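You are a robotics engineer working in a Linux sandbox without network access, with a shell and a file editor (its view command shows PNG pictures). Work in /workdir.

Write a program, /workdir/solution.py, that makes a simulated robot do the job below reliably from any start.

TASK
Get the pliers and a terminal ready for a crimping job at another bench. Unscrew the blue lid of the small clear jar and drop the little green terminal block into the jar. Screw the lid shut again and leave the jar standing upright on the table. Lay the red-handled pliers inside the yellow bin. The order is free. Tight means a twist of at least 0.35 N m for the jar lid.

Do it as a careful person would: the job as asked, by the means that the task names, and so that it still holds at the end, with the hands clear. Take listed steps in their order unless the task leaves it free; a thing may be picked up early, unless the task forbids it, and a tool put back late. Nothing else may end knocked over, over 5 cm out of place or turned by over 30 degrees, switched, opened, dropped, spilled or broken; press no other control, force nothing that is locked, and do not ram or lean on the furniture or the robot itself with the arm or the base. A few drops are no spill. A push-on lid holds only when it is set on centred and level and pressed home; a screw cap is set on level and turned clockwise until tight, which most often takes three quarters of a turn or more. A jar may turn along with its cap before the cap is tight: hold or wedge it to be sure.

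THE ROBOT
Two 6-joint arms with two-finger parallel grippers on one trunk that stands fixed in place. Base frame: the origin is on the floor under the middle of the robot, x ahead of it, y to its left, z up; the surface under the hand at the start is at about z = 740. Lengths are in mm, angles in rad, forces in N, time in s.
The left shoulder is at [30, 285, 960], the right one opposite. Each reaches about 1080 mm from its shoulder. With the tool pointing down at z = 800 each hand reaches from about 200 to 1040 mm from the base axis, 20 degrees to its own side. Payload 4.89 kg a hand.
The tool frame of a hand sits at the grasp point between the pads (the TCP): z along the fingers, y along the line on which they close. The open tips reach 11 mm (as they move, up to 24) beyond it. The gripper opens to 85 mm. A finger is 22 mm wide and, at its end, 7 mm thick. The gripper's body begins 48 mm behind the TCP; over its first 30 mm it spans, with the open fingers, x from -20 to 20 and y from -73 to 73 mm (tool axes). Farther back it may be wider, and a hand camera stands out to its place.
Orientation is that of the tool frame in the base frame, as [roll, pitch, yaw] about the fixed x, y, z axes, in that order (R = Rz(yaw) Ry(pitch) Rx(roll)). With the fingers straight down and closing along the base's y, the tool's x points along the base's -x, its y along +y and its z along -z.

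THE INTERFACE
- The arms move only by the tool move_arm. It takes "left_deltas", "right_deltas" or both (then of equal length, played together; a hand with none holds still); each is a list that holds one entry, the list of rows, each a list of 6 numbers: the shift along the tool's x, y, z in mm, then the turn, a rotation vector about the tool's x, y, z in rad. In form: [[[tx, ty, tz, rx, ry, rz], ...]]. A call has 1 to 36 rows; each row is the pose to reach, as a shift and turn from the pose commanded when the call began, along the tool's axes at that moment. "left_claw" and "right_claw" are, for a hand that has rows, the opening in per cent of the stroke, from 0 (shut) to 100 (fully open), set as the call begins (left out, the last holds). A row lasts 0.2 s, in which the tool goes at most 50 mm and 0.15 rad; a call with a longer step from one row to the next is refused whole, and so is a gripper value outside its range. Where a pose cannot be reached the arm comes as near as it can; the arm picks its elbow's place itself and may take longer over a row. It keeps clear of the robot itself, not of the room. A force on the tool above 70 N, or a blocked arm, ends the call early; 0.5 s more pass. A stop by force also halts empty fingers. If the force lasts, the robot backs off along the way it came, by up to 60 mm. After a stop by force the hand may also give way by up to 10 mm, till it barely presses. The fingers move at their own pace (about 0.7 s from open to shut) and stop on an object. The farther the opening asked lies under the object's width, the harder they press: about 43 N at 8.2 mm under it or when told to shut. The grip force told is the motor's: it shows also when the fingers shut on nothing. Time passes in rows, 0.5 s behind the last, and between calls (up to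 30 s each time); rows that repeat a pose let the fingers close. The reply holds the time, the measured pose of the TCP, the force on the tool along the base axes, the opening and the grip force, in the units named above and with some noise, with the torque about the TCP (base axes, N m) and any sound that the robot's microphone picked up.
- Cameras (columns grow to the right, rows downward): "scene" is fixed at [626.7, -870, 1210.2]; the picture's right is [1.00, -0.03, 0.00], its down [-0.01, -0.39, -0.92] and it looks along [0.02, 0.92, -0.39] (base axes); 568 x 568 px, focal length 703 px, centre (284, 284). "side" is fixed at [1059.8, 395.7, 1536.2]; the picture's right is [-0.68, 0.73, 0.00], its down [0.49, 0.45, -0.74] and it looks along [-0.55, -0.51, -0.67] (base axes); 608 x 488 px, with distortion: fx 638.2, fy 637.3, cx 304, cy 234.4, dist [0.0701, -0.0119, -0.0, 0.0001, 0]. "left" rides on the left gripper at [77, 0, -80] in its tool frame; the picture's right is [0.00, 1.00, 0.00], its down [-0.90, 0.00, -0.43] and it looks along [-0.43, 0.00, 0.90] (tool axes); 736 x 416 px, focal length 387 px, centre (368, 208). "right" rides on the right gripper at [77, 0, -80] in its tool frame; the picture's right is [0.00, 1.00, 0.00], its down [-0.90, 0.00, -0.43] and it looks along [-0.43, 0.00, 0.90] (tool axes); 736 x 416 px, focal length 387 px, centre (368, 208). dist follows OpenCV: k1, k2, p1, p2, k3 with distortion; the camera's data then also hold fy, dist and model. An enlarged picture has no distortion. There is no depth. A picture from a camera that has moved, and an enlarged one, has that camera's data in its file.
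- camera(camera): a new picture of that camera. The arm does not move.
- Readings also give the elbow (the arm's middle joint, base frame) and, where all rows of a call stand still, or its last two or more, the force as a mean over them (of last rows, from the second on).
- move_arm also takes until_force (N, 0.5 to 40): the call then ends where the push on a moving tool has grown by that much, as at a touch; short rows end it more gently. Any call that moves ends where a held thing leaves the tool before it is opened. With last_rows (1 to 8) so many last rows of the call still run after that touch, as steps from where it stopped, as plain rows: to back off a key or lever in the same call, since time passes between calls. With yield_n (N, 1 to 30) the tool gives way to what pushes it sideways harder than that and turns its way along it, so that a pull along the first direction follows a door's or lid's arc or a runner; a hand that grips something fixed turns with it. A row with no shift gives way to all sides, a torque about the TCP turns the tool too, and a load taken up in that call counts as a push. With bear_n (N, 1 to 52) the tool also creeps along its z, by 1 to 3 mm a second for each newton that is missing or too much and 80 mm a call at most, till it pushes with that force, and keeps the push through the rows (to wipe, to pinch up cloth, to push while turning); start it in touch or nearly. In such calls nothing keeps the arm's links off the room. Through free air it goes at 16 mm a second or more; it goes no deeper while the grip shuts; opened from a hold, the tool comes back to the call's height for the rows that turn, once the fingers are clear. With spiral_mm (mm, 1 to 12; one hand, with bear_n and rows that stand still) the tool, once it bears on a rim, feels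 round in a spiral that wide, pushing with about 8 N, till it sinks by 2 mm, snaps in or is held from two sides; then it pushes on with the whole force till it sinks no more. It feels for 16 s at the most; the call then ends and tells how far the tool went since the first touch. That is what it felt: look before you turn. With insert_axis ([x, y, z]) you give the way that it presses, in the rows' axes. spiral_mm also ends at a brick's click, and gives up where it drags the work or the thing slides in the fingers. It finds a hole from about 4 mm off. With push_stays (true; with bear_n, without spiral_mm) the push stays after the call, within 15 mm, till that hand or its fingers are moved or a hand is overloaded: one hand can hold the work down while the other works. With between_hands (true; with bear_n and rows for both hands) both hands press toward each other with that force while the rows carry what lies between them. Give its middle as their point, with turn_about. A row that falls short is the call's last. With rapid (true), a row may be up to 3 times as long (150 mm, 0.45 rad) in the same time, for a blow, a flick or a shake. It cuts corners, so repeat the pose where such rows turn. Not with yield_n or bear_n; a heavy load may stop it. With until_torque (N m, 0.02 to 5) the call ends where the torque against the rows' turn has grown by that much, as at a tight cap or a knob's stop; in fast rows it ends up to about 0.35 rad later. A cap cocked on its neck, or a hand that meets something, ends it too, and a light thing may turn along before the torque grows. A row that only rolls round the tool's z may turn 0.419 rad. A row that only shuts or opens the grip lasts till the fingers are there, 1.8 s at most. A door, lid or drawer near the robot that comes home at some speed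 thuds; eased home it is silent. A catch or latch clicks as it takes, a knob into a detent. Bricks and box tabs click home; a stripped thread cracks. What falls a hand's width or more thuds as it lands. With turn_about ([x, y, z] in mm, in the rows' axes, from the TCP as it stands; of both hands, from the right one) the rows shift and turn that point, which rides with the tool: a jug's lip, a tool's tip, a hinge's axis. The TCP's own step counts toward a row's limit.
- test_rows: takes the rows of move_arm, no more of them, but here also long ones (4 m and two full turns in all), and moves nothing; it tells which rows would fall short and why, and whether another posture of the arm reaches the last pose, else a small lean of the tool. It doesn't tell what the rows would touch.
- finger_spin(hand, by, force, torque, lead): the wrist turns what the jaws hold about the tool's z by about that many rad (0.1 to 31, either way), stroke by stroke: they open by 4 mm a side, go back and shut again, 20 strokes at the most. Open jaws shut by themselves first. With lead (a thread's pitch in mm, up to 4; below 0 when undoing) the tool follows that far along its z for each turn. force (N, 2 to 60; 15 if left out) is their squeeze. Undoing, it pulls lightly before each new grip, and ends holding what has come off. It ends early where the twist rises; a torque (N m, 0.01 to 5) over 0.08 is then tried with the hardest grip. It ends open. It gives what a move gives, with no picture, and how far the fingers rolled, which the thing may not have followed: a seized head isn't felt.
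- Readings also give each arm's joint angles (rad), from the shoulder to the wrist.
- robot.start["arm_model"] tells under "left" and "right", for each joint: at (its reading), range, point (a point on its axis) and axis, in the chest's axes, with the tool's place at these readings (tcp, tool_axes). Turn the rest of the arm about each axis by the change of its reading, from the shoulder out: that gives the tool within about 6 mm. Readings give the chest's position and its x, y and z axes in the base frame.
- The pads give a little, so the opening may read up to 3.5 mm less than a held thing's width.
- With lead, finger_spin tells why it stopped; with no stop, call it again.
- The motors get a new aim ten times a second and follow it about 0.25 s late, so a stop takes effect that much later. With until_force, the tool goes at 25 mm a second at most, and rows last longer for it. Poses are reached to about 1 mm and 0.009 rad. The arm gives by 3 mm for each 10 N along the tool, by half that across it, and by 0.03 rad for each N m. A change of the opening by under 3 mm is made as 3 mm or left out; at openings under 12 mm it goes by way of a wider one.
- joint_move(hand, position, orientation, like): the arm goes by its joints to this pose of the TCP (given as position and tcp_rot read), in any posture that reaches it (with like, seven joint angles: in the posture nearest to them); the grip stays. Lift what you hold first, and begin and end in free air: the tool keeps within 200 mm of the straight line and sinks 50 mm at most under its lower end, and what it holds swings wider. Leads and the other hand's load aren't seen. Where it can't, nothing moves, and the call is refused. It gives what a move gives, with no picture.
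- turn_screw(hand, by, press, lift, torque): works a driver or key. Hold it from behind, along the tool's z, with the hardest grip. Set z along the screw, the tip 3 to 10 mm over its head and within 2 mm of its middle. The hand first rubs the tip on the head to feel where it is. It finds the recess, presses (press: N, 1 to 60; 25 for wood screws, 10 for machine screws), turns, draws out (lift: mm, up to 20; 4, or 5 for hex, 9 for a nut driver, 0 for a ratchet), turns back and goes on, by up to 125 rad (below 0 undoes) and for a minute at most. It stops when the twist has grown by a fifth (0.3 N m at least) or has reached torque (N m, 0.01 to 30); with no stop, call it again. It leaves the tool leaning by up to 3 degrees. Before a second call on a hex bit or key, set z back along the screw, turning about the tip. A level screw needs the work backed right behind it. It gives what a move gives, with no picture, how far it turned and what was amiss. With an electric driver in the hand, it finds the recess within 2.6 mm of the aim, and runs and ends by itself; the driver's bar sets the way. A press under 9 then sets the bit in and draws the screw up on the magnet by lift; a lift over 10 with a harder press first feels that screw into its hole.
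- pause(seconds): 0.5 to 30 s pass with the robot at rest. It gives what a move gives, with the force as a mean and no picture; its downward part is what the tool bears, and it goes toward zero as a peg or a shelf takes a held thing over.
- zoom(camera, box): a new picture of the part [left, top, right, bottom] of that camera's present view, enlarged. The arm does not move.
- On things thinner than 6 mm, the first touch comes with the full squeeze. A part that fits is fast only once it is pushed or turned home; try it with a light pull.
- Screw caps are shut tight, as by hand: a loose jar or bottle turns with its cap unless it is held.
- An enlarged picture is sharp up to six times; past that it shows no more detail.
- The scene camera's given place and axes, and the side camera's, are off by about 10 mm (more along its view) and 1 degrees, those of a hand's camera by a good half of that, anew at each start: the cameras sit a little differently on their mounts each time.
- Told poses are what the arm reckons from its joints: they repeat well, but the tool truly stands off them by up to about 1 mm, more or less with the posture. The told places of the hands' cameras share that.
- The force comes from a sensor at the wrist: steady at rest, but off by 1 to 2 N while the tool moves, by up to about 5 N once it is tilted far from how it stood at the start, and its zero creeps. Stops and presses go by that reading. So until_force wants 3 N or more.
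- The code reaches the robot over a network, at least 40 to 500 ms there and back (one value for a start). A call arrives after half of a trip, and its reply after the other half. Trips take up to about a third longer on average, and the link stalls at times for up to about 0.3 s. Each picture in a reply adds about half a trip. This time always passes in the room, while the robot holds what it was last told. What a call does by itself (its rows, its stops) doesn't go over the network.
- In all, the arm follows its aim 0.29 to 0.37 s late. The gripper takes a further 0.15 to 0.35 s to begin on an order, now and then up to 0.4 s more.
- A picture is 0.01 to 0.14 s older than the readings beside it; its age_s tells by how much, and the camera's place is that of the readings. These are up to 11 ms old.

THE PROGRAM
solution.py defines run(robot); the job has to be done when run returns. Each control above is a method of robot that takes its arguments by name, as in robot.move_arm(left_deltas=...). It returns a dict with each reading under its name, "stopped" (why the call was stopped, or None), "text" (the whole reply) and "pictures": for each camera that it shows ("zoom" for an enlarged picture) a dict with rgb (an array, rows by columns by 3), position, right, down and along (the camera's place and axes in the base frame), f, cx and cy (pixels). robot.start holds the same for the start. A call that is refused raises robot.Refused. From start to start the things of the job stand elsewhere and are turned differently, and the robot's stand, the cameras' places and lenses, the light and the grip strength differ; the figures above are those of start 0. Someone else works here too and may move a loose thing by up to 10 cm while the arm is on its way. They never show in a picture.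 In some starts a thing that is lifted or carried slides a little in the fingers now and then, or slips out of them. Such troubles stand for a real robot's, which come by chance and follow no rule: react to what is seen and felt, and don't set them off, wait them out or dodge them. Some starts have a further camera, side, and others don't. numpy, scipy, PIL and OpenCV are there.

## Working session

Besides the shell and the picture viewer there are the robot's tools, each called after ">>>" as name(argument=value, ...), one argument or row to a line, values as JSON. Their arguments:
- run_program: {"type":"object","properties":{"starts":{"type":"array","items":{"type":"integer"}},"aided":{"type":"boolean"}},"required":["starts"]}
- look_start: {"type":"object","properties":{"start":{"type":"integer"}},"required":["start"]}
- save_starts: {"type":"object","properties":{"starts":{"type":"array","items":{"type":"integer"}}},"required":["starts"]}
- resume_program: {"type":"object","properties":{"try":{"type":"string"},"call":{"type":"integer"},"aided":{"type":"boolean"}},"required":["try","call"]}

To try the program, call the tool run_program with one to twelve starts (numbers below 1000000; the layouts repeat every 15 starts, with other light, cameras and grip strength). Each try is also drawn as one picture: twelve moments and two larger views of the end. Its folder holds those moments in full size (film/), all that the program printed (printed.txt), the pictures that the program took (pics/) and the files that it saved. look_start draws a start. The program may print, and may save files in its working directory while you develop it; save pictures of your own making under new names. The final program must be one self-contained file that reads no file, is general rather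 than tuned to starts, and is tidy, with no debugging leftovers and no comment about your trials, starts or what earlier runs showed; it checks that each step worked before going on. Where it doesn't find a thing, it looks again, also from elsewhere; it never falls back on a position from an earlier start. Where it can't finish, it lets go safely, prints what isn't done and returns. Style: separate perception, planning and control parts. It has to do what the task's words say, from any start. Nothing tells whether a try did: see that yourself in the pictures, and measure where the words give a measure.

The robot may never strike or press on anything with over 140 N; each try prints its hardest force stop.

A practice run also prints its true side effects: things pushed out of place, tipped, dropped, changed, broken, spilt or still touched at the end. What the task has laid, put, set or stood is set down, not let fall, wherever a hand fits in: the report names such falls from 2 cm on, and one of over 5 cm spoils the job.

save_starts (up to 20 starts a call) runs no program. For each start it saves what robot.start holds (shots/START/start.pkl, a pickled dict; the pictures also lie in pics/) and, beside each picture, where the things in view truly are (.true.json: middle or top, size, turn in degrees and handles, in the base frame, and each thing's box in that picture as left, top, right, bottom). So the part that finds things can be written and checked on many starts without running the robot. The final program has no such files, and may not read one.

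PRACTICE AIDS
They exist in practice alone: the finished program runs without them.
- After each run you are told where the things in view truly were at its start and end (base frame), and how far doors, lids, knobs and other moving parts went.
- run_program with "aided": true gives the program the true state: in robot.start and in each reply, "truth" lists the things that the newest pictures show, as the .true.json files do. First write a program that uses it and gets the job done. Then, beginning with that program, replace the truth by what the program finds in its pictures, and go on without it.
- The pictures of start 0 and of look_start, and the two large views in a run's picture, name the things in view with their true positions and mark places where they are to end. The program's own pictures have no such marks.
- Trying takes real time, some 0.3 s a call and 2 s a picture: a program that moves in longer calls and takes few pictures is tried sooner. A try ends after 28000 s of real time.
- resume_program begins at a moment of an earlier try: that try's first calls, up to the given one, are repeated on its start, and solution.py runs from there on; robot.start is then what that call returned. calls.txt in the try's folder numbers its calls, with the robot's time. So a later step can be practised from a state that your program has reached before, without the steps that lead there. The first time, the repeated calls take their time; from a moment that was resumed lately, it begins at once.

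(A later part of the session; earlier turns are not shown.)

```bash
cd /workdir; cat dev/parts/3_planning.py dev/parts/4_control.py
```

```text
# ------------------------------------------------------------------------------ planning
# Hands and obstacles are sets of spheres, one row [x, y, z, radius] each.

def tip_reach(gap):
    """How far the fingertips stand out beyond the TCP."""
    return np.interp(gap, [9, 29, 47, 61, 75, 85], [24.6, 23.7, 21.6, 18.6, 14.8, 11.0])


def hand_spheres(pose, gap):
    finger = [[0, gap / 2 + 2, tip_reach(gap) - 10, 12], [0, gap / 2 + 5, -12, 13],
              [0, gap / 4 + 27, -38, 17], [0, gap / 8 + 43, -66, 20]]
    body = [[0, 0, -70, 28], [0, 0, -120, 42], [0, 0, -170, 45], [0, 0, -230, 55],
            [80, 0, -95, 19], [55, 0, -100, 16], [-38, 0, -98, 25]]
    spheres = np.r_[finger, np.multiply(finger, [1, -1, 1, 1]), body]
    spheres[:, :3] = pose[:3] + spheres[:, :3] @ axes_of(pose).T
    return spheres


def jar_spheres(foot):
    return np.array([[*raised(foot, height), JAR_RADIUS + 3] for height in (17, 38, 59)])


def bin_spheres(bin_):
    along, across = BIN.length / 2 - 5, BIN.width / 2 - 5
    walls = [(x, y) for x in np.linspace(-along, along, 19) for y in (-across, across)]
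    walls += [(x, y) for x in (-along, along) for y in np.linspace(-across, across, 13)]
    points = np.array([[x, y, z] for x, y in walls for z in np.linspace(15, BIN.height - 5, 8)])
    return np.c_[bin_.place + points @ frame(bin_.yaw), np.full(len(points), 6.0)]


def room_between(some, others):
    apart = np.linalg.norm(some[:, None, :3] - others[:, :3], axis=-1)
    return (apart - some[:, 3:] - others[:, 3]).min(initial=1000.0)


def clearance(pose, gap, obstacles):
    """The least room round a hand that comes straight down to the pose."""
    return min(room_between(hand_spheres(raised(pose, dz), gap), obstacles) for dz in (0, 20, 40, 70, 100))


def viewpoint(target, heading, reach, lean, pixel=(0, -40)):
    """The pose whose camera sees the target that far off, so far from the picture's middle."""
    pose = make_pose(np.zeros(3), heading, lean)
    axes = axes_of(pose)
    ray = axes @ CAMERA_AXES @ np.array([*pixel, CAMERA_FOCAL])
    pose[:3] = target - reach * ray / np.linalg.norm(ray) - axes @ CAMERA_PLACE
    return pose


def viewpoints(target, headings, reach):
    """Poses to look at the target from, the steepest view first."""
    return [viewpoint(target, heading, reach, lean) for lean in rad([22, 10, 0, -15]) for heading in headings]


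def calibration_poses(target, homeward):
    """Views of the lid from all round, near and far, and in all parts of the picture."""
    plan = [(0, 330, 0, (0, -60)), (-80, 270, 25, (-200, -80)), (-80, 290, -15, (200, -60)),
            (-30, 200, 5, (0, 20)), (0, 220, 25, (0, -90)), (80, 290, -15, (-200, -60)),
            (80, 270, 25, (200, -80)), (40, 200, 5, (0, 20)), (0, 300, -20, (0, -120))]
    return [viewpoint(target, homeward + rad(turn), reach, rad(lean), pixel) for turn, reach, lean, pixel in plan]


def lookouts(table):
    """Points of the bench to look at in a search, the likeliest first."""
    spots = [(720, -200), (580, 260), (540, -120), (780, 0), (600, -380), (600, 480), (860, -260), (800, 280)]
    return [np.array([x, y, table]) for x, y in spots]


def grip_height(level, gap, lean=0.0):
    """The TCP's height at which fingers at that gap end just above the level."""
    return level + tip_reach(gap) * np.cos(lean) + FINGER_WIDTH / 2 * np.sin(lean) + TIP_CLEARANCE


def style_of(grip, slack):
    return round(np.degrees(grip.turn)) % 180, grip.offset, slack


def finger_prints(thing, grip, slack):
    """Points all over the two patches where the open fingers come down."""
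    half = min(grip.width + thing.spread + slack, STROKE) / 2
    points = [[x, side * (half + y), 8] for x in range(-12, 13, 2) for y in range(1, 11) for side in (-1, 1)]
    return thing.place + grip.offset * flat(thing.yaw) + np.array(points) @ frame(thing.yaw + grip.turn)


def grasps(kind, thing, base, doubt):
    """The grasps of a thing from above, the handiest and least doubtful first; a lean buys reach."""
    homeward = azimuth_of(base - thing.place)
    options = []
    for grip, lean in product(kind.grips, rad([0, 12, 24, 36])):
        slack = min(kind.slacks, key=lambda slack: doubt(style_of(grip, slack)))
        heading, style = thing.yaw + grip.turn, style_of(grip, slack)
        twist = abs(wrap(heading - homeward))
        outward = heading if twist > np.pi / 2 else heading + np.pi
        point = thing.place + grip.offset * flat(thing.yaw) - 15 * np.sin(lean) * flat(outward)
        pose = make_pose(at_height(point, grip_height(thing.place[2], grip.width, lean)), heading, lean, outward)
        grasp = Grasp(pose, grip.width, min(grip.width + thing.spread + slack, STROKE), style,
                      plain=lean == 0 and grip.offset == kind.grips[0].offset and doubt(style) < 1)
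        options.append((grip.cost + 0.2 * twist + 15 * lean + 8 * doubt(style), grasp))
    return [grasp for _, grasp in sorted(options, key=lambda option: option[0])]


def presses(thing, base):
    """Poses that set the lower edge of the shut fingertips on a thing, the camera on the low side."""
    homeward = azimuth_of(base - thing.place)
    for lean, turn in product(rad([18, 30, 42]), sorted(range(-165, 166, 15), key=abs)):
        pose = make_pose(raised(thing.place, 3), homeward + rad(turn), -lean)
        yield shifted(pose, -axes_of(pose) @ [FINGER_WIDTH / 2, 0, tip_reach(0)])


def can_drag(kind, thing, goal, pose, obstacles):
    """Whether the thing and the hand on it get to the goal without coming nearer to anything."""
    line = thing.place + np.linspace(-1.5, 1.5, 9)[:, None] * kind.half_length * flat(thing.yaw) + 15 * UP
    shifts = np.linspace(0, 1, 7)[:, None] * (goal.place - thing.place)
    rooms = [room_between(np.c_[line + shift, np.zeros(len(line))], obstacles) for shift in shifts]
    return (40 < distance(goal.place, thing.place) < 150 and min(rooms) >= min(rooms[0] - 3, 25)
            and all(clearance(shifted(pose, shift), 0, obstacles) > 3 for shift in shifts))


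def carried_to(pose, thing, goal):
    """Where the hand goes when the thing that it holds is shifted and turned to the goal."""
    turn = frame(goal.yaw - thing.yaw)
    return np.r_[goal.place + (pose[:3] - thing.place) @ turn, pose[3] + goal.yaw - thing.yaw,
                 pose[4:] @ turn[:2, :2]]


def detour(start, goal, jar, berth):
    """The corner, if one is needed, that takes a way round the jar on the bench's bare side."""
    way = goal - start
    share = (jar - start[:3])[:2] @ way[:2] / (way[:2] @ way[:2] + 1e-9)
    if not 0.1 < share < 0.9 or distance(start + share * way, jar) > berth:
        return []
    aside = flat(azimuth_of(way) + np.pi / 2)
    return [np.r_[jar + berth * np.sign(aside @ RELAY_PLACE) * aside, (start + share * way)[3:]]]


def free_spots(free, kind, wish, yaws):
    """Places with enough bare table for that kind of thing, the nearest to the wish first."""
    ticks = np.arange(-240, 241, 15)
    offsets = np.array([[x, y, 0] for x in ticks for y in ticks])
    for place in wish + offsets[np.argsort(np.linalg.norm(offsets, axis=1))]:
        for yaw in yaws:
            line = place + np.linspace(-1, 1, 7)[:, None] * kind.half_length * flat(yaw)
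            if free.room(line).min() > kind.room:
                yield Thing(place, yaw)


def bin_poses(bin_, height):
    """The two ways to lay the pliers along the middle of the bin, with room for the camera."""
    return [make_pose(raised(bin_.place - 6 * flat(heading), BIN_FLOOR + height), heading)
            for heading in (bin_.yaw, bin_.yaw + np.pi)]


def in_bin(pliers, bin_):
    """Whether both ends of the pliers lie within the bin's walls."""
    ends = pliers.place + np.outer([-80, 80], flat(pliers.yaw)) - bin_.place
    return bool((abs(ends @ frame(bin_.yaw)[:2].T) < [BIN.length / 2, BIN.width / 2]).all())


def holds(foot, base):
    """The ways to hold the jar from the side, low enough to leave its lid free."""
    handiest = azimuth_of(foot - base) + rad(62)
    return [make_pose(raised(foot - 7 * flat(heading), HOLD_HEIGHT), heading, HOLD_LEAN)
            for heading in handiest + rad([0, -15, 15, -30, -45, 30, -60, -75])]


# ------------------------------------------------------------------------------- control

class Arm:
    """One arm, its gripper and its camera."""

    LEVER = np.array([1.0, 1.0, 1.0, 100.0, 100.0, 100.0])     # weighs turns against shifts

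    def __init__(self, robot, side):
        self.robot, self.side = robot, side
        self.reading = robot.start
        self.base = np.add(robot.start["chest position"], robot.start["arm_model"][side]["point"][0])
        self.rest = make_pose([430.0, np.sign(self.base[1]) * 540.0, NOMINAL_TABLE + 360], np.pi)
        self.travel_height = NOMINAL_TABLE + TRAVEL_HEIGHT
        self.tint, self.mount = tint_of(robot.start["pictures"][side]), np.zeros(6)
        self.first_view = View(robot.start["pictures"][side], self.tint)
        self.aim = self.pose        # the commanded pose, from which the rows of a call count
        self.caution = 1            # grows each time that the arm falls short of a pose
        self.squeezing = self.slipped = False

    def read(self, name):
        return np.array(self.reading[f"{self.side}_{name}"], float)

    @property
    def pose(self):
        axes = Rotation.from_euler("xyz", self.read("tcp_rot")).as_matrix()
        return self.unwound(pose_of(self.read("position"), axes))

    @property
    def gap(self):
        return float(self.read("finger_gap"))

    @property
    def twist(self):
        return abs(self.read("wrist_torque")[2])

    @property
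    def loaded(self):
        return self.squeezing and not self.slipped and self.gap > 3.5

    def homeward(self, point):
        """The heading in the middle of the wrist's range."""
        return azimuth_of(point[:3] - self.base) + np.pi

    def unwound(self, pose):
        return np.r_[pose[:3], wrap(pose[3], self.homeward(pose)), pose[4:]]

    def path(self, poses, step, turn, start=None):
        path, last = [], self.aim if start is None else start
        for pose in map(self.unwound, poses):
            change = pose - last
            count = max(np.linalg.norm(change[:3]) / step, (abs(change[3]) + np.linalg.norm(change[4:])) / turn)
            path += list(np.linspace(last, pose, int(count) + 2)[1:])
            last = pose
        return path

    def deltas(self, path):
        axes = axes_of(self.aim)
        rows = [np.r_[(pose - self.aim)[:3] @ axes, Rotation.from_matrix(axes.T @ axes_of(pose)).as_rotvec()]
                for pose in path]
        return {f"{self.side}_deltas": [np.array(rows).tolist()]}

    def route(self, goal, height=None, via=()):
        """The corners of the way to the goal, over everything that stands on the table."""
        goal, height = self.unwound(goal), height or self.travel_height
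        if distance(self.aim, goal) < 15 and abs(goal - self.aim)[3:].max() < 0.25:
            return [goal]
        up, down = [[at_height(end, height)] if end[2] < height - 3 else [] for end in (self.aim, goal)]
        return up + [at_height(pose, height) for pose in via] + down + [goal]

    def can_reach(self, goal):
        """Whether the arm gets to the goal, with a little to spare."""
        wrist = goal[:3] - WRIST * axes_of(goal)[:, 2]
        twist = wrap(goal[3] - self.homeward(goal))
        if distance(wrist, self.base) > 950 or abs(twist) > rad(168):
            return False
        spare = self.caution * np.r_[6 * flat(azimuth_of(wrist - self.base)), 0.03 * twist, 0, 0]
        path = self.path([pose + spare for pose in self.route(goal)], 400, 1.0)
        try:
            return "fall short" not in self.robot.test_rows(**self.deltas(path))["text"]
        except self.robot.Refused:
            return False

    def first_reached(self, poses):
        return next((pose for pose in poses if self.can_reach(pose)), None)

    def command(self, rows, **options):
        try:
            self.reading = self.robot.move_arm(**self.deltas(rows), **options)
        except self.robot.Refused as refusal:
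            raise Trouble(f"the {self.side} arm refused a move ({refusal})") from refusal
        self.slipped |= "left the tool" in (self.reading["stopped"] or "")

    def follow(self, path, **options):
        """Run along the path; tells why the arm stopped early, if it did."""
        while path:
            part, path = path[:36], path[36:]
            self.command(part, **options)
            stopped, way = self.reading["stopped"], (part[-1] - self.aim) * self.LEVER
            done = np.clip((self.pose - self.aim) * self.LEVER @ way / (way @ way + 1e-9), 0, 1)
            self.aim = self.aim + (done if stopped else 1.0) * way / self.LEVER
            error = np.linalg.norm((self.pose - self.aim) * self.LEVER)
            if error > 6:
                self.aim = self.pose
            if stopped:
                return stopped
            if error > 30:
                self.caution = min(self.caution + 0.5, 2)
                raise Trouble(f"the {self.side} arm fell short of a pose")
        return None

    def move(self, *poses, step=45.0, turn=0.14, **options):
        return self.follow(self.path([*poses, poses[-1]], step, turn), **options)

    def travel(self, goal, opening=None, height=None, via=()):
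        """Go to the goal through free air."""
        for _ in range(2):
            stopped = self.move(*[pose for corner in self.route(goal, height, via) for pose in (corner, corner)],
                                **self.claw(opening))
            if stopped:
                raise Trouble(f"the {self.side} arm was stopped on its way ({stopped})")
            self.aim[:3] = self.pose[:3]
            if np.linalg.norm((self.pose - self.aim) * self.LEVER) > 1.0:
                self.aim = self.pose
            if np.linalg.norm(self.aim[:3] - goal[:3]) < 4:
                return

    def lower(self, goal, force=4.0, gently=0.0):
        """Go down to the goal, the last so many mm gently, or till a touch; tells the height left."""
        brake = self.unwound(at_height(goal, min(goal[2] + gently, self.aim[2])))
        self.follow(self.path([brake], 10, 0.05) + self.path([goal, goal], 1.6, 0.05, brake), until_force=force)
        return self.pose[2] - goal[2]

    def rise(self, height=None):
        """Draw the hand straight up to the travel height."""
        height = height or self.travel_height
        if self.aim[2] < height - 3:
            start = raised(self.aim, 3)
            self.move(start, at_height(start, height), step=25)

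    def claw(self, gap):
        if gap is None:
            return {}
        self.squeezing, self.slipped = gap == 0, False
        return {f"{self.side}_claw": float(np.clip(100 * gap / STROKE, 0, 100))}

    def grip(self, gap):
        """Set the fingers; 0 squeezes with the full force."""
        self.follow([self.aim] * 2, **self.claw(gap))

    def feel_in(self):
        """Feel round in a spiral till the held thing sinks onto its seat."""
        self.command([self.aim] * 3, bear_n=8, spiral_mm=6)
        self.aim = self.pose

    def build_twist(self, twist):
        """Turn on clockwise in small steps; tells whether that twist was then read at rest."""
        for _ in range(10):
            self.follow([self.aim - [0, 0, 0, rad(0.7), 0, 0]] * 4)
            if self.twist >= twist:
                return True
        return False

    def look(self):
        return View(self.robot.camera(camera=self.side)["pictures"][self.side], self.tint, self.mount)
```

```bash
cd /workdir; sed -n 1,340p dev/parts/5_task.py
```

```text
# ---------------------------------------------------------------------------------- task

PLIERS = Kind("pliers", find_pliers,
              [Grip(0.0, 48.0, 4.0, 0), Grip(np.pi, 48.0, 4.0, 0.6),
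               Grip(0.0, 24.0, PIVOT, 7), Grip(np.pi, 24.0, PIVOT, 7)],
              slacks=(15.0, 8.0), half_length=60.0, room=48.0)
BLOCK = Kind("terminal block", find_terminal,
             [Grip(turn, TERMINAL.width, 0.0, 0) for turn in rad([0, 180])]
             + [Grip(turn, TERMINAL.length, 0.0, 1) for turn in rad([90, 270])],
             slacks=(20.0, 9.0), half_length=0.0, room=50.0)
LID = Kind("lid", find_loose_lid, [Grip(turn, LID_WIDTH, 0.0, 0) for turn in rad(np.arange(0, 360, 30))],
           slacks=(20.0, 9.0), half_length=0.0, room=55.0)


class Bench:
    """What is known of the bench, and the looking and handling that all steps share."""

    def __init__(self, robot):
        self.left, self.right = Arm(robot, "left"), Arm(robot, "right")
        self.table = NOMINAL_TABLE
        self.seen = {}              # name -> Thing, as last seen
        self.doubts = []            # (place, style, weight): against grasps of things that lie there
        self.hold = None            # the right hand's pose while it holds the jar
        self.load = None            # what is being carried

    @property
    def jar(self):
        """The middle of the jar's foot."""
        return at_height(self.seen["jar"].place, self.table)

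    def free_arms(self):
        return [self.right, self.left] if self.hold is None else [self.left]

    def nearest_arm(self, point):
        return min(self.free_arms(), key=lambda arm: distance(point, arm.base))

    def park(self, arm):
        if np.linalg.norm(arm.aim[:3] - arm.rest[:3]) > 30:
            arm.travel(arm.rest)

    def use(self, arm):
        """Give this arm the bench."""
        for other in self.free_arms():
            if other is not arm:
                self.park(other)
        return arm

    def obstacles(self, jar=True):
        parts = [jar_spheres(self.jar) if jar else np.zeros((0, 4))]
        if "bin" in self.seen:
            parts.append(bin_spheres(self.seen["bin"]))
        if self.hold is not None:
            parts.append(hand_spheres(self.hold, 2 * JAR_RADIUS))
        return np.concatenate(parts)

    # -------- looking

    def look_at(self, arm, target, reach, headings=None):
        """A picture of the target, or None if this arm cannot get one."""
        home = self.use(arm).homeward(target)
        poses = viewpoints(target, headings or [home, home + 0.7, home - 0.7], reach)
        pose = arm.first_reached(pose for pose in poses if pose[2] > arm.travel_height - 25)
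        if pose is None:
            return None
        arm.travel(pose, None if arm.squeezing else STROKE)
        return arm.look()

    def glimpses(self, name, find):
        """Where the thing may be: as last seen, then as pictures from all over the bench have it."""
        last = self.seen.get(name)
        yield from [last] if last else (find(arm.first_view) for arm in (self.right, self.left))
        for reach in (400, 310):
            for target in ([at_height(last.place, self.table)] if last else []) + lookouts(self.table):
                view = self.look_at(self.nearest_arm(target), target, reach)
                yield view and find(view)

    def search(self, name, find, confirm):
        for glimpse in self.glimpses(name, find):
            thing = glimpse and confirm(glimpse)
            if thing:
                self.seen[name] = thing
                return thing
        raise Lost(f"no picture shows the {name}")

    def locate(self, kind):
        def find(view):
            return kind.find(view, self.table)

        def confirm(thing):
            for _ in range(3):
                view = self.look_at(self.nearest_arm(thing.place), thing.place, 300)
                aimed_at, thing = thing.place, view and find(view)
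                if not thing or distance(thing.place, aimed_at) < 70:
                    break
            return thing

        return self.search(kind.name, find, confirm)

    def locate_jar(self, arm):
        def find(view):
            return find_lid(view, self.table + JAR_TOP, 45)

        def confirm(lid):
            view = self.look_at(arm, lid.place, 250)
            return view and find(view)

        return self.search("jar", find, confirm)

    def glance_at_jar(self):
        """See whether the shut jar has been shifted."""
        view = self.look_at(self.nearest_arm(self.jar), raised(self.jar, JAR_TOP), 250)
        self.seen["jar"] = view and find_lid(view, self.table + JAR_TOP) or self.seen["jar"]

    def view_bin(self, arm, bin_):
        """A picture from above the bin, with its length across it."""
        rim = raised(bin_.place, BIN.height)
        across = wrap(bin_.yaw + np.pi / 2, arm.homeward(rim), np.pi)
        return self.look_at(arm, rim, 240, [across, across + np.pi])

    def measure_bin(self, arm, bin_):
        for _ in range(3):
            view = self.view_bin(arm, bin_)
            whole = view and find_bin(view, self.table, least_share=0.55)
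            if whole and distance(whole.place, bin_.place) < 40:
                return whole
            bin_ = whole or view and find_bin(view, self.table)
            if not bin_:
                break
        return None

    def locate_bin(self):
        self.search("bin", lambda view: find_bin(view, self.table), lambda bin_: self.measure_bin(self.left, bin_))

    def calibrate_camera(self, arm):
        """Measure how the camera sits on the hand, and the table's height, by the jar's lid."""
        top, sightings = self.locate_jar(arm).place, []
        for pose in calibration_poses(top, wrap(np.pi, arm.homeward(top))):
            if arm.can_reach(pose):
                arm.travel(pose)
                view = arm.look()
                found = lid_outline(view, top[2], 45)
                if found:
                    sightings.append((view, *found))
        if len(sightings) < 5:
            raise Trouble("there are too few views of the lid")
        mount, top, worst = calibrate(sightings)
        if worst > 1.8:
            raise Trouble("the views of the lid disagree")
        arm.mount, self.seen["jar"], self.table = mount, Thing(top, 0.0), top[2] - JAR_TOP
        arm.travel_height = self.table + TRAVEL_HEIGHT

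    # -------- picking and placing

    def doubt(self, kind, style):
        """What speaks against that grasp: up to 1 for what is seen, 1 more for each failure."""
        place = self.seen[kind.name].place
        return max([weight for at, which, weight in self.doubts if which == style and distance(at, place) < 10] + [0])

    def note_clutter(self, kind, view):
        thing = self.seen[kind.name]
        for grip, slack in product(kind.grips, kind.slacks):
            share = clutter(view, finger_prints(thing, grip, slack))
            if share > 0.04:
                self.doubts.append((thing.place, style_of(grip, slack), min(2 * share, 0.95)))

    def choose_grasp(self, arm, kind, plain=False):
        obstacles = self.obstacles()
        options = grasps(kind, self.seen[kind.name], self.use(arm).base, lambda style: self.doubt(kind, style))
        options = [grasp for grasp in options if grasp.plain or not plain]
        rooms = [clearance(grasp.pose, grasp.opening, obstacles) for grasp in options]
        for least, most in ((8, np.inf), (-2, 8)):
            for grasp, room in zip(options, rooms):
                if least < room <= most and arm.can_reach(grasp.pose):
                    return grasp
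        return None

    def hover(self, arm, kind, plain):
        """Bring the open hand just over the thing, and follow it till it is seen to lie there."""
        for looks in range(5):
            grasp = self.choose_grasp(arm, kind, plain)
            if grasp is None:
                raise Trouble(f"the {arm.side} hand cannot get at the {kind.name}")
            above = raised(grasp.pose, HOVER)
            if looks and distance(arm.aim, above) < 6 and abs(wrap(arm.aim[3] - above[3])) < 0.25:
                arm.aim[:3] = arm.pose[:3]
                arm.move(above, **arm.claw(grasp.opening))
                return grasp
            arm.travel(at_height(above, arm.travel_height - 40), grasp.opening)
            arm.lower(above, force=6)
            view = arm.look()
            thing = kind.find(view, self.table)
            if thing is None:
                raise Trouble(f"the last look does not show the {kind.name}")
            self.seen[kind.name] = thing
            self.note_clutter(kind, view)
        raise Trouble(f"the {kind.name} kept moving")

    def corners(self, arm, kind, start, goal):
        """Nothing is carried over the jar."""
        return detour(arm.unwound(start), arm.unwound(goal), self.jar, 80 + 1.2 * kind.half_length)

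    def carry_height(self, arm, kind, start, goal):
        """Low where the way is clear, so that nothing can fall far."""
        if goal is None:
            return arm.travel_height
        low, obstacles = self.table + LOW_CARRY, self.obstacles(jar=False)
        way = [at_height(pose, low) for pose in (start, *self.corners(arm, kind, start, goal), goal)]
        room = min(clearance(pose, arm.gap, obstacles) for pose in arm.path(way, 30, 0.3, arm.unwound(way[0])))
        return low if room > 5 + 1.4 * kind.half_length else arm.travel_height

    def pick(self, arm, kind, plain=False, bound_for=None):
        """Pick the thing up, with the fingertips just above what it lies on; gives the hand's pose there."""
        grasp = self.hover(arm, kind, plain)
        self.doubts.append((self.seen[kind.name].place, grasp.style, self.doubt(kind, grasp.style) + 1))
        reach_gained = tip_reach(grasp.width) - tip_reach(grasp.opening)
        if arm.lower(raised(grasp.pose, -reach_gained - 6), gently=13) > 11:
            raise Trouble(f"the fingers met something on their way down to the {kind.name}")
        arm.move(raised(arm.aim, reach_gained + TIP_CLEARANCE))
        arm.grip(0)
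        if abs(arm.gap - grasp.width) > 5.5 or not arm.loaded:
            arm.grip(grasp.opening)
            raise Trouble(f"the grip missed the {kind.name}")
        self.doubts.pop()
        pose = arm.aim.copy()
        self.load = Load(arm, kind, pose, self.carry_height(arm, kind, pose, bound_for))
        arm.rise(self.load.height)
        self.check_load()
        return pose

    def check_load(self):
        arm, kind, _, _ = self.load
        if not arm.loaded:
            self.load, self.seen[kind.name] = None, Thing(at_height(arm.pose[:3], self.table), 0.0)
            raise Trouble(f"the {kind.name} slipped out of the fingers")

    def carry(self, pose):
        arm, kind, _, height = self.load
        try:
            arm.travel(pose, height=height, via=self.corners(arm, kind, arm.aim, pose))
        finally:
            self.check_load()

    def set_down(self, pose):
        """Lower what is being carried till it rests, and let go."""
        arm, kind, _, height = self.load
        if distance(arm.aim, pose) > 1.5:
            self.carry(at_height(pose, height))
        short = arm.lower(raised(pose, -8), gently=20) - 8
        self.check_load()
        if short > 25:
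            raise Trouble(f"something is in the way of the {kind.name}")
        if short > 6:
            arm.lower(raised(pose, -2), force=10, gently=30)
        arm.grip(arm.gap + 11)
        self.load, self.seen[kind.name] = None, Thing(at_height(pose[:3], self.table), 0.0)
        arm.rise()

    def choose_spot(self, arm, kind, pose_for, wish, yaws, suits=lambda spot: True):
        """A free place near the wish at which this arm can set the thing down."""
        obstacles, gap = self.obstacles(), kind.grips[0].width + kind.slacks[0]
        for reach in (400, 330, 470):
            view = self.look_at(arm, wish, reach)
            spots = free_spots(FreeTable(view, wish), kind, wish, yaws) if view else []
            roomy = (spot for spot in spots if suits(spot) and clearance(pose_for(spot), gap, obstacles) > 20)
            for spot in islice(roomy, 20):
                if arm.can_reach(pose_for(spot)):
                    return spot
        raise Trouble(f"there is no free place for the {kind.name}")

    def drag_clear(self, kind):
        """Set a fingertip on a thing that has no room round it for a grasp, and draw it away."""
        thing, obstacles = self.seen[kind.name], self.obstacles()
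        for arm in self.free_arms():
            roomy = (pose for pose in presses(thing, arm.base) if clearance(pose, 0, obstacles) > 5)
            pose = self.use(arm).first_reached(roomy)
            if pose is not None:
                break
        else:
            raise Trouble(f"neither hand can get at the {kind.name}")

        def pose_for(spot):
            return carried_to(pose, thing, spot)

        spot = self.choose_spot(arm, kind._replace(room=kind.room / 2), pose_for, thing.place, [thing.yaw],
                                lambda spot: can_drag(kind, thing, spot, pose, obstacles))
        arm.travel(at_height(pose, arm.travel_height), 0)
        arm.lower(pose, force=5, gently=22)
        arm.move(at_height(pose_for(spot), arm.aim[2]), step=6, until_force=12)
        arm.rise()
        arm.grip(STROKE)
        self.seen[kind.name] = spot

    def bring_near(self, kind):
        """Move a thing to a free place where the left hand can take it."""
        for arm in self.free_arms():
            grasp = self.choose_grasp(arm, kind)
            if grasp:
                break
        else:
            self.drag_clear(kind)
            return
        thing = self.seen[kind.name]
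        spot = self.choose_spot(arm, kind, lambda spot: carried_to(grasp.pose, thing, spot),
                                self.jar + RELAY_PLACE, rad([90, 270, 135, 315]))
        start = self.pick(arm, kind, bound_for=carried_to(grasp.pose, thing, spot))
        thing = self.seen[kind.name]
        pose = arm.first_reached(carried_to(start, thing, Thing(spot.place, spot.yaw + turn)) for turn in (0, np.pi))
        if pose is None:
            raise Trouble(f"the place for the {kind.name} is out of reach")
        self.set_down(pose)

    def clear_hands(self):
        """After trouble: put back what is being carried, and lift the free hands."""
        if self.load:
            arm, _, pose, height = self.load
            try:
                arm.rise(height)
                self.check_load()
                self.set_down(pose)
            except Trouble:
                if arm.loaded:
                    arm.lower(at_height(arm.aim, pose[2] - 8), gently=20)
                    arm.grip(arm.gap + 11)
                self.load = None
        for arm in self.free_arms():
            if arm.squeezing:
                arm.grip(arm.gap + 14)
            arm.rise()


class PliersJob:
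    """Lay the pliers in the bin."""

    def __init__(self, bench):
        self.bench, self.done = bench, False

    def step(self):
        bench = self.bench
        bench.locate_bin()
        if in_bin(bench.locate(PLIERS), bench.seen["bin"]):
```

```bash
cd /workdir; sed -n 340,660p dev/parts/5_task.py; cat dev/fault.py dev/wrap.py dev/wrapper.py
```

```text
        if in_bin(bench.locate(PLIERS), bench.seen["bin"]):
            self.done = True
            return
        for _ in range(3):
            arm = self.direct_hand()
            if arm:
                break
            bench.bring_near(PLIERS)
            bench.locate(PLIERS)
        else:
            raise Trouble("no hand can take the pliers to the bin")
        if arm is not bench.left:
            bench.seen["bin"] = bench.measure_bin(arm, bench.seen["bin"]) or bench.seen["bin"]
        height = bench.pick(arm, PLIERS, plain=True)[2] - bench.table
        bench.set_down(self.line_up(arm, height))
        view = bench.view_bin(arm, bench.seen["bin"])
        bin_, pliers = view and find_bin(view, bench.table), view and find_pliers(view, bench.table + BIN_FLOOR)
        self.done = bool(bin_ and pliers) and in_bin(pliers, bin_)
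        if not self.done:
            raise Trouble("the pliers are not seen in the bin")

    def direct_hand(self):
        """A hand that can take the pliers straight to the bin."""
        bench = self.bench
        for arm in bench.free_arms():
            if bench.choose_grasp(arm, PLIERS, plain=True):
                if arm.first_reached(bin_poses(bench.seen["bin"], 25.0)) is not None:
                    return arm
        return None

    def line_up(self, arm, height):
        """Carry the pliers over the bin as it stands now; gives the pose that lays them in."""
        bench = self.bench
        for _ in range(3):
            pose = arm.first_reached(bin_poses(bench.seen["bin"], height))
            if pose is None:
                raise Trouble("the bin is out of reach")
            bench.carry(at_height(pose, arm.travel_height))
            if bin_is_at(arm.look(), bench.seen["bin"]):
                return pose
            try:
                bench.seen["bin"] = bench.measure_bin(arm, bench.seen["bin"]) or bench.seen["bin"]
            finally:
                bench.check_load()
        raise Trouble("the bin is not where it was")


class JarJob:
    """Open the jar, drop the terminal block in and screw the jar shut."""

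    def __init__(self, bench):
        self.bench, self.arm = bench, bench.left
        self.top = None             # the middle of the shut lid's top, as the left camera has it
        self.to_fill, self.staged, self.filled = True, False, False
        self.lid_on, self.tight, self.standing = True, True, True

    @property
    def done(self):
        return self.tight and self.standing and not self.to_fill

    def step(self):
        if self.tight and not self.to_fill:
            self.leave()
        elif self.to_fill and not self.staged:
            self.stage()
        elif self.bench.hold is None:
            self.hold()
        elif self.lid_on:
            self.open()
        elif self.to_fill:
            self.fill()
        else:
            self.close()

    def review(self):
        """See from above whether the lid lies on the held jar, or else the block in it."""
        bench = self.bench
        if bench.hold is None or self.tight:
            return
        view = bench.look_at(self.arm, bench.jar, 290, [bench.hold[3] + turn for turn in (0, 0.7, 1.4)])
        if view:
            self.lid_on = lid_on_jar(view, bench.jar)
            if not self.lid_on and block_in_jar(view, bench.jar):
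                self.to_fill, self.filled = False, True

    def stage(self):
        """Have the block lie on the near side, where the holding arm will not be in the way."""
        bench = self.bench
        near = bench.locate(BLOCK).place[0] < bench.jar[0] + RELAY_PLACE[0] + 15
        if not (near and bench.choose_grasp(self.arm, BLOCK, plain=True)):
            bench.bring_near(BLOCK)
        self.staged = True

    def leave(self):
        """Let go of the shut jar, and see that it stands upright by itself."""
        bench = self.bench
        self.release()
        if abs(bench.locate_jar(bench.right).place[2] - bench.table - JAR_TOP) > 6:
            raise Trouble("the jar does not stand as it should")
        self.standing = True

    # -------- the holding hand

    def hold(self):
        bench = self.bench
        arm = bench.use(bench.right)
        for _ in range(3):
            if self.tight:
                bench.locate_jar(arm)
            walls = bench.obstacles(jar=False)
            pose = arm.first_reached(pose for pose in holds(bench.jar, arm.base) if clearance(pose, STROKE, walls) > 5)
            if pose is None:
                raise Trouble("there is no room to hold the jar")
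            arm.travel(shifted(pose, 62 * UP - 40 * flat(pose[3])), STROKE)
            lid = self.tight and find_lid(arm.look(), bench.table + JAR_TOP)
            if not self.tight or lid and distance(lid.place, bench.jar) < 5:
                break
        else:
            raise Trouble("the jar kept moving")
        arm.move(raised(pose, 65))
        if arm.lower(pose, force=5) > 8:
            raise Trouble("the hand met something on its way down to the jar")
        arm.grip(0)
        if abs(arm.gap - JAR_WIDTH) > 4:
            arm.grip(STROKE)
            raise Trouble("the grip missed the jar")
        bench.hold, self.standing = arm.aim.copy(), False

    def release(self):
        bench = self.bench
        if bench.hold is not None:
            bench.park(self.arm)
            bench.right.grip(STROKE)
            bench.right.rise()
            bench.hold = None

    # -------- the working hand

    def on_lid(self, turn, lift=0.0, top=None):
        """The pose on the lid, with the camera turned away from the holding hand."""
        return make_pose(raised(self.top if top is None else top, LID_GRIP + lift), self.bench.hold[3] + turn)

    def see_lid(self, height):
        lid = find_lid(self.arm.look(), height)
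        if lid is None:
            raise Trouble("the lid is not where it should be")
        return lid.place

    def take(self, kind, bound_for=None):
        """Pick a thing up with the left hand, or else let go of the jar to fetch it nearer."""
        bench = self.bench
        try:
            bench.locate(kind)
            at_hand = bench.choose_grasp(self.arm, kind, plain=True)
        except Lost:
            at_hand = False
        if at_hand:
            bench.pick(self.arm, kind, plain=True, bound_for=bound_for)
        else:
            self.release()
            bench.locate(kind)
            bench.bring_near(kind)
        return at_hand

    def open(self):
        bench, arm = self.bench, self.arm
        height = grip_height(bench.table, LID_WIDTH)

        def pose_for(spot):
            return make_pose(at_height(spot.place, height), spot.yaw)

        spot = bench.choose_spot(arm, LID, pose_for, bench.jar + LID_PLACE, bench.hold[3] + rad([40, 0, 80, 120]))
        arm.travel(self.on_lid(-SWING, HOVER, raised(bench.jar, JAR_TOP)), STROKE)
        top = self.see_lid(bench.table + JAR_TOP)
        arm.move(self.on_lid(-SWING, HOVER - 20, top))
        if arm.lower(self.on_lid(-SWING, 0, top), force=5) > 3:
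            raise Trouble("the fingers met something on their way down to the lid")
        if self.tight:
            self.top = self.see_lid(top[2])
        if distance(top, self.top) < 3:
            self.unscrew()
        else:
            arm.grip(0)
        arm.move(raised(arm.aim, 18), step=4)
        seat = arm.aim.copy()
        if arm.move(shifted(seat, 10 * flat(bench.hold[3] + np.pi / 2)), step=2.5, until_force=6) and arm.loaded:
            arm.move(seat)
            arm.lower(raised(seat, -18), force=10)
            raise Trouble("the lid is still on its thread")
        self.lid_on = False
        bench.load = Load(arm, LID, pose_for(spot), bench.carry_height(arm, LID, arm.aim, pose_for(spot)))
        bench.check_load()
        bench.set_down(pose_for(spot))

    def unscrew(self):
        """Turn the lid, stroke by stroke, till it has run freely for a whole turn."""
        arm, free_strokes = self.arm, 0
        for _ in range(12):
            arm.grip(0)
            self.tight = False
            arm.move(self.on_lid(SWING, min(free_strokes + 1, 4) * STROKE_RISE), turn=0.1)
            free_strokes += arm.twist < 0.25
            if free_strokes * 2 * SWING > rad(350):
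                return
            arm.grip(LID_WIDTH + 14)
            if free_strokes == 2:
                self.top = at_height(self.see_lid(self.top[2]), self.top[2])
                self.bench.seen["jar"] = Thing(self.top, 0.0)
            arm.move(self.on_lid(-SWING, free_strokes * STROKE_RISE), turn=0.3)
        raise Trouble("the lid does not turn")

    def fill(self):
        bench, arm = self.bench, self.arm
        pose = make_pose(raised(bench.jar, JAR_RIM - DROP_DEPTH + tip_reach(0)), bench.hold[3] + rad(50))
        if not self.take(BLOCK, bound_for=pose):
            return
        bench.carry(at_height(pose, bench.table + LOW_CARRY))
        short = arm.lower(pose)
        bench.check_load()
        if short > DROP_DEPTH - 12:
            raise Trouble("the fingers do not go into the jar")
        arm.grip(arm.gap + 7)
        bench.load, bench.seen[BLOCK.name] = None, Thing(bench.jar, 0.0)
        arm.rise()
        self.review()
        if not self.filled:
            raise Trouble("the terminal block is not in the jar")

    def close(self):
        if self.take(LID, bound_for=self.on_lid(SWING)):
            self.seat_lid()
            self.screw_down()

    def seat_lid(self):
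        """Set the lid on the neck, allowing for where it sits in the fingers."""
        bench, arm = self.bench, self.arm
        for _ in range(3):
            bench.carry(self.on_lid(SWING, 30))
            offset = self.see_lid(arm.pose[2] - LID_GRIP) - arm.pose[:3]
            if np.hypot(*offset[:2]) > 7 or offset[2] > 5 - LID_GRIP:
                raise Trouble("the lid has slid too far in the fingers")
            shut = make_pose(self.top - offset, bench.hold[3] + SWING)
            arm.move(raised(shut, 16))
            if arm.lower(shut, force=6, gently=14) > SEATED and arm.loaded:
                arm.feel_in()
            bench.check_load()
            if arm.pose[2] - shut[2] < SEATED:
                self.lid_on, bench.load = True, None
                return
            arm.move(raised(arm.aim, 15), step=5)
        raise Trouble("the lid does not sit down on the jar")

    def screw_down(self):
        """Turn the lid clockwise till the twist has risen, and see that it is all the way down."""
        arm = self.arm
        for stroke in range(9):
            lift = max(3.0 - stroke * STROKE_RISE, 0.0)
            arm.grip(LID_WIDTH + 14)
            arm.move(self.on_lid(SWING, lift), turn=0.3)
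            arm.grip(0)
            resists = arm.move(self.on_lid(-SWING, lift - STROKE_RISE), turn=0.05, until_torque=TIGHTENING)
            if resists and arm.build_twist(PROOF):
                break
        else:
            raise Trouble("the lid does not get tight")
        arm.grip(STROKE)
        arm.move(self.on_lid(-SWING), turn=0.3)
        if self.see_lid(self.top[2])[2] > self.top[2] + 1.8:
            raise Trouble("the lid stands too high")
        self.tight = True
        arm.rise()


def persist(bench, step, finished=lambda: True, review=lambda: None, patience=6):
    """Repeat the step till the work is finished, or till it has met with too much trouble."""
    troubled = False
    while patience > -3:
        try:
            if troubled:
                bench.clear_hands()
                review()
                troubled = False
            if patience <= 0:
                break
            step()
            if finished():
                return True
            patience -= 0.1
        except Trouble as trouble:
            print(f"Trouble: {trouble}.")
            troubled, patience = True, patience - (3 if isinstance(trouble, Lost) else 1)
    return False


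def run(robot):
    bench = Bench(robot)
    pliers, jar = PliersJob(bench), JarJob(bench)
    if all(persist(bench, lambda: bench.calibrate_camera(arm)) for arm in (bench.right, bench.left)):
        persist(bench, pliers.step, lambda: pliers.done, bench.glance_at_jar)
        if not persist(bench, jar.step, lambda: jar.done, jar.review, patience=12):
            jar.to_fill = False
            persist(bench, jar.step, lambda: jar.done, jar.review, patience=3)
            persist(bench, jar.release, patience=2)
        if not pliers.done:
            persist(bench, pliers.step, lambda: pliers.done, bench.glance_at_jar, patience=3)
    for arm in bench.free_arms():
        persist(bench, lambda: bench.park(arm), patience=2)

    results = {"the pliers lie in the bin": pliers.done, "the terminal block is in the jar": jar.filled,
               "the lid is screwed tight": jar.tight, "the jar stands upright": jar.standing}
    for result, reached in results.items():
        print(f"{'Done' if reached else 'NOT DONE'}: {result}.")
import numpy as np
def install(sol,robot,pr):
    rng=np.random.default_rng(int(robot.start['pictures']['right']['rgb'][:20].sum()))
    state={'n':0}
    def skip(self): self.done=True
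    sol.PliersJob.step=skip
    carry=sol.Bench.carry
    def c(self,pose):
        arm,kind,_,h=self.load
        if kind.name=='terminal block' and self.hold is not None and sol.distance(pose,self.jar)<3 and state['n']<2:
            state['n']+=1
            D=rng.uniform(35,95); a=arm.aim.copy(); g=arm.unwound(pose); L=sol.distance(a,g)
            if L>D+5:
                p=g+(a-g)*D/L; q=g+(a-g)*(D-12)/L
                arm.move(sol.at_height(p,h))
                pr(f'FAULT drop at {D:.0f} from the jar')
                arm.move(sol.at_height(q,h),step=5,**arm.claw(40)); arm.squeezing=arm.slipped=True
                self.check_load()
        carry(self,pose)
    sol.Bench.carry=c
import sys, json, time, traceback, numpy as np
import sol
class Spy:
    def __init__(s,robot,log):
        s._r=robot; s._log=log; s.start=robot.start; s.Refused=robot.Refused; s.n=0; s.last={}
    def __getattr__(s,name):
        f=getattr(s._r,name)
        def g(**kw):
            s.n+=1
            st=[fr.name for fr in traceback.extract_stack()[:-1] if fr.filename.endswith('sol.py') and fr.name not in ('run','persist','follow','move','command','<genexpr>','<lambda>')]
            r=f(**kw)
            h='left' if 'left_deltas' in kw or kw.get('camera')=='left' else 'right'
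            opt={k:v for k,v in kw.items() if not k.endswith('deltas')}
            if name=='test_rows': msg=r['text'][:110]
            elif name=='camera': msg=''
            else:
                if name=='pause': h='left'
                a=lambda k:np.round(r[h+'_'+k],2).tolist()
                p=sol.pose_of(np.array(r[h+'_position']),sol.Rotation.from_euler('xyz',r[h+'_tcp_rot']).as_matrix())
                ex=[l for l in r['text'].split('\n') if not l.startswith(('time_s','left_','right_','chest','left joints','right joints'))]
                msg=f"t={r['time_s']} {a('position')} h={np.degrees(p[3]):.1f} l={np.degrees(np.hypot(*p[4:])):.1f} F={a('contact_force')} T={a('wrist_torque')} gap={a('finger_gap')} {' '.join(ex)[:200]}"
            print(s.n,'>'.join(st[-3:]),name if name!='move_arm' else '',h,opt or '',msg,file=s._log,flush=True)
            for t in r.get('truth',[]) or []:
                if t['name'] in ('parts jar','jar lid','pliers','terminal block','parts bin'):
                    k=(t['centre'],t['yaw'],t['tilt'])
                    if s.last.get(t['name'])!=k: print('        *',t['name'],*k,file=s._log); s.last[t['name']]=k
            return r
        return g
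def run(robot):
    log=open('log.txt','w')
    def pr(*a,**k): print(*a,**k); print('  >>>',*a,file=log,flush=True)
    sol.print=pr
    def spy(name):
        f=getattr(sol,name)
        def g(*a,**k):
            r=f(*a,**k); print('      =',name,str(r).replace('array','').replace('\n',' ')[:200],file=log,flush=True); return r
        setattr(sol,name,g); return g
    np.set_printoptions(precision=2,suppress=True,linewidth=200)
    for n in ('find_lid','find_bin','calibrate'): spy(n)
    fp=spy('find_pliers'); ft=spy('find_terminal')
    sol.PLIERS=sol.PLIERS._replace(find=fp); sol.BLOCK=sol.BLOCK._replace(find=ft)
    import os
    if os.path.exists('/workdir/dev/fault.py'):
        import fault; fault.install(sol,robot,pr)
    try: sol.run(Spy(robot,log))
    except Exception: traceback.print_exc(file=log); log.flush(); raise
import sys
sys.path.insert(0,'/workdir/dev')
from wrap import run
```

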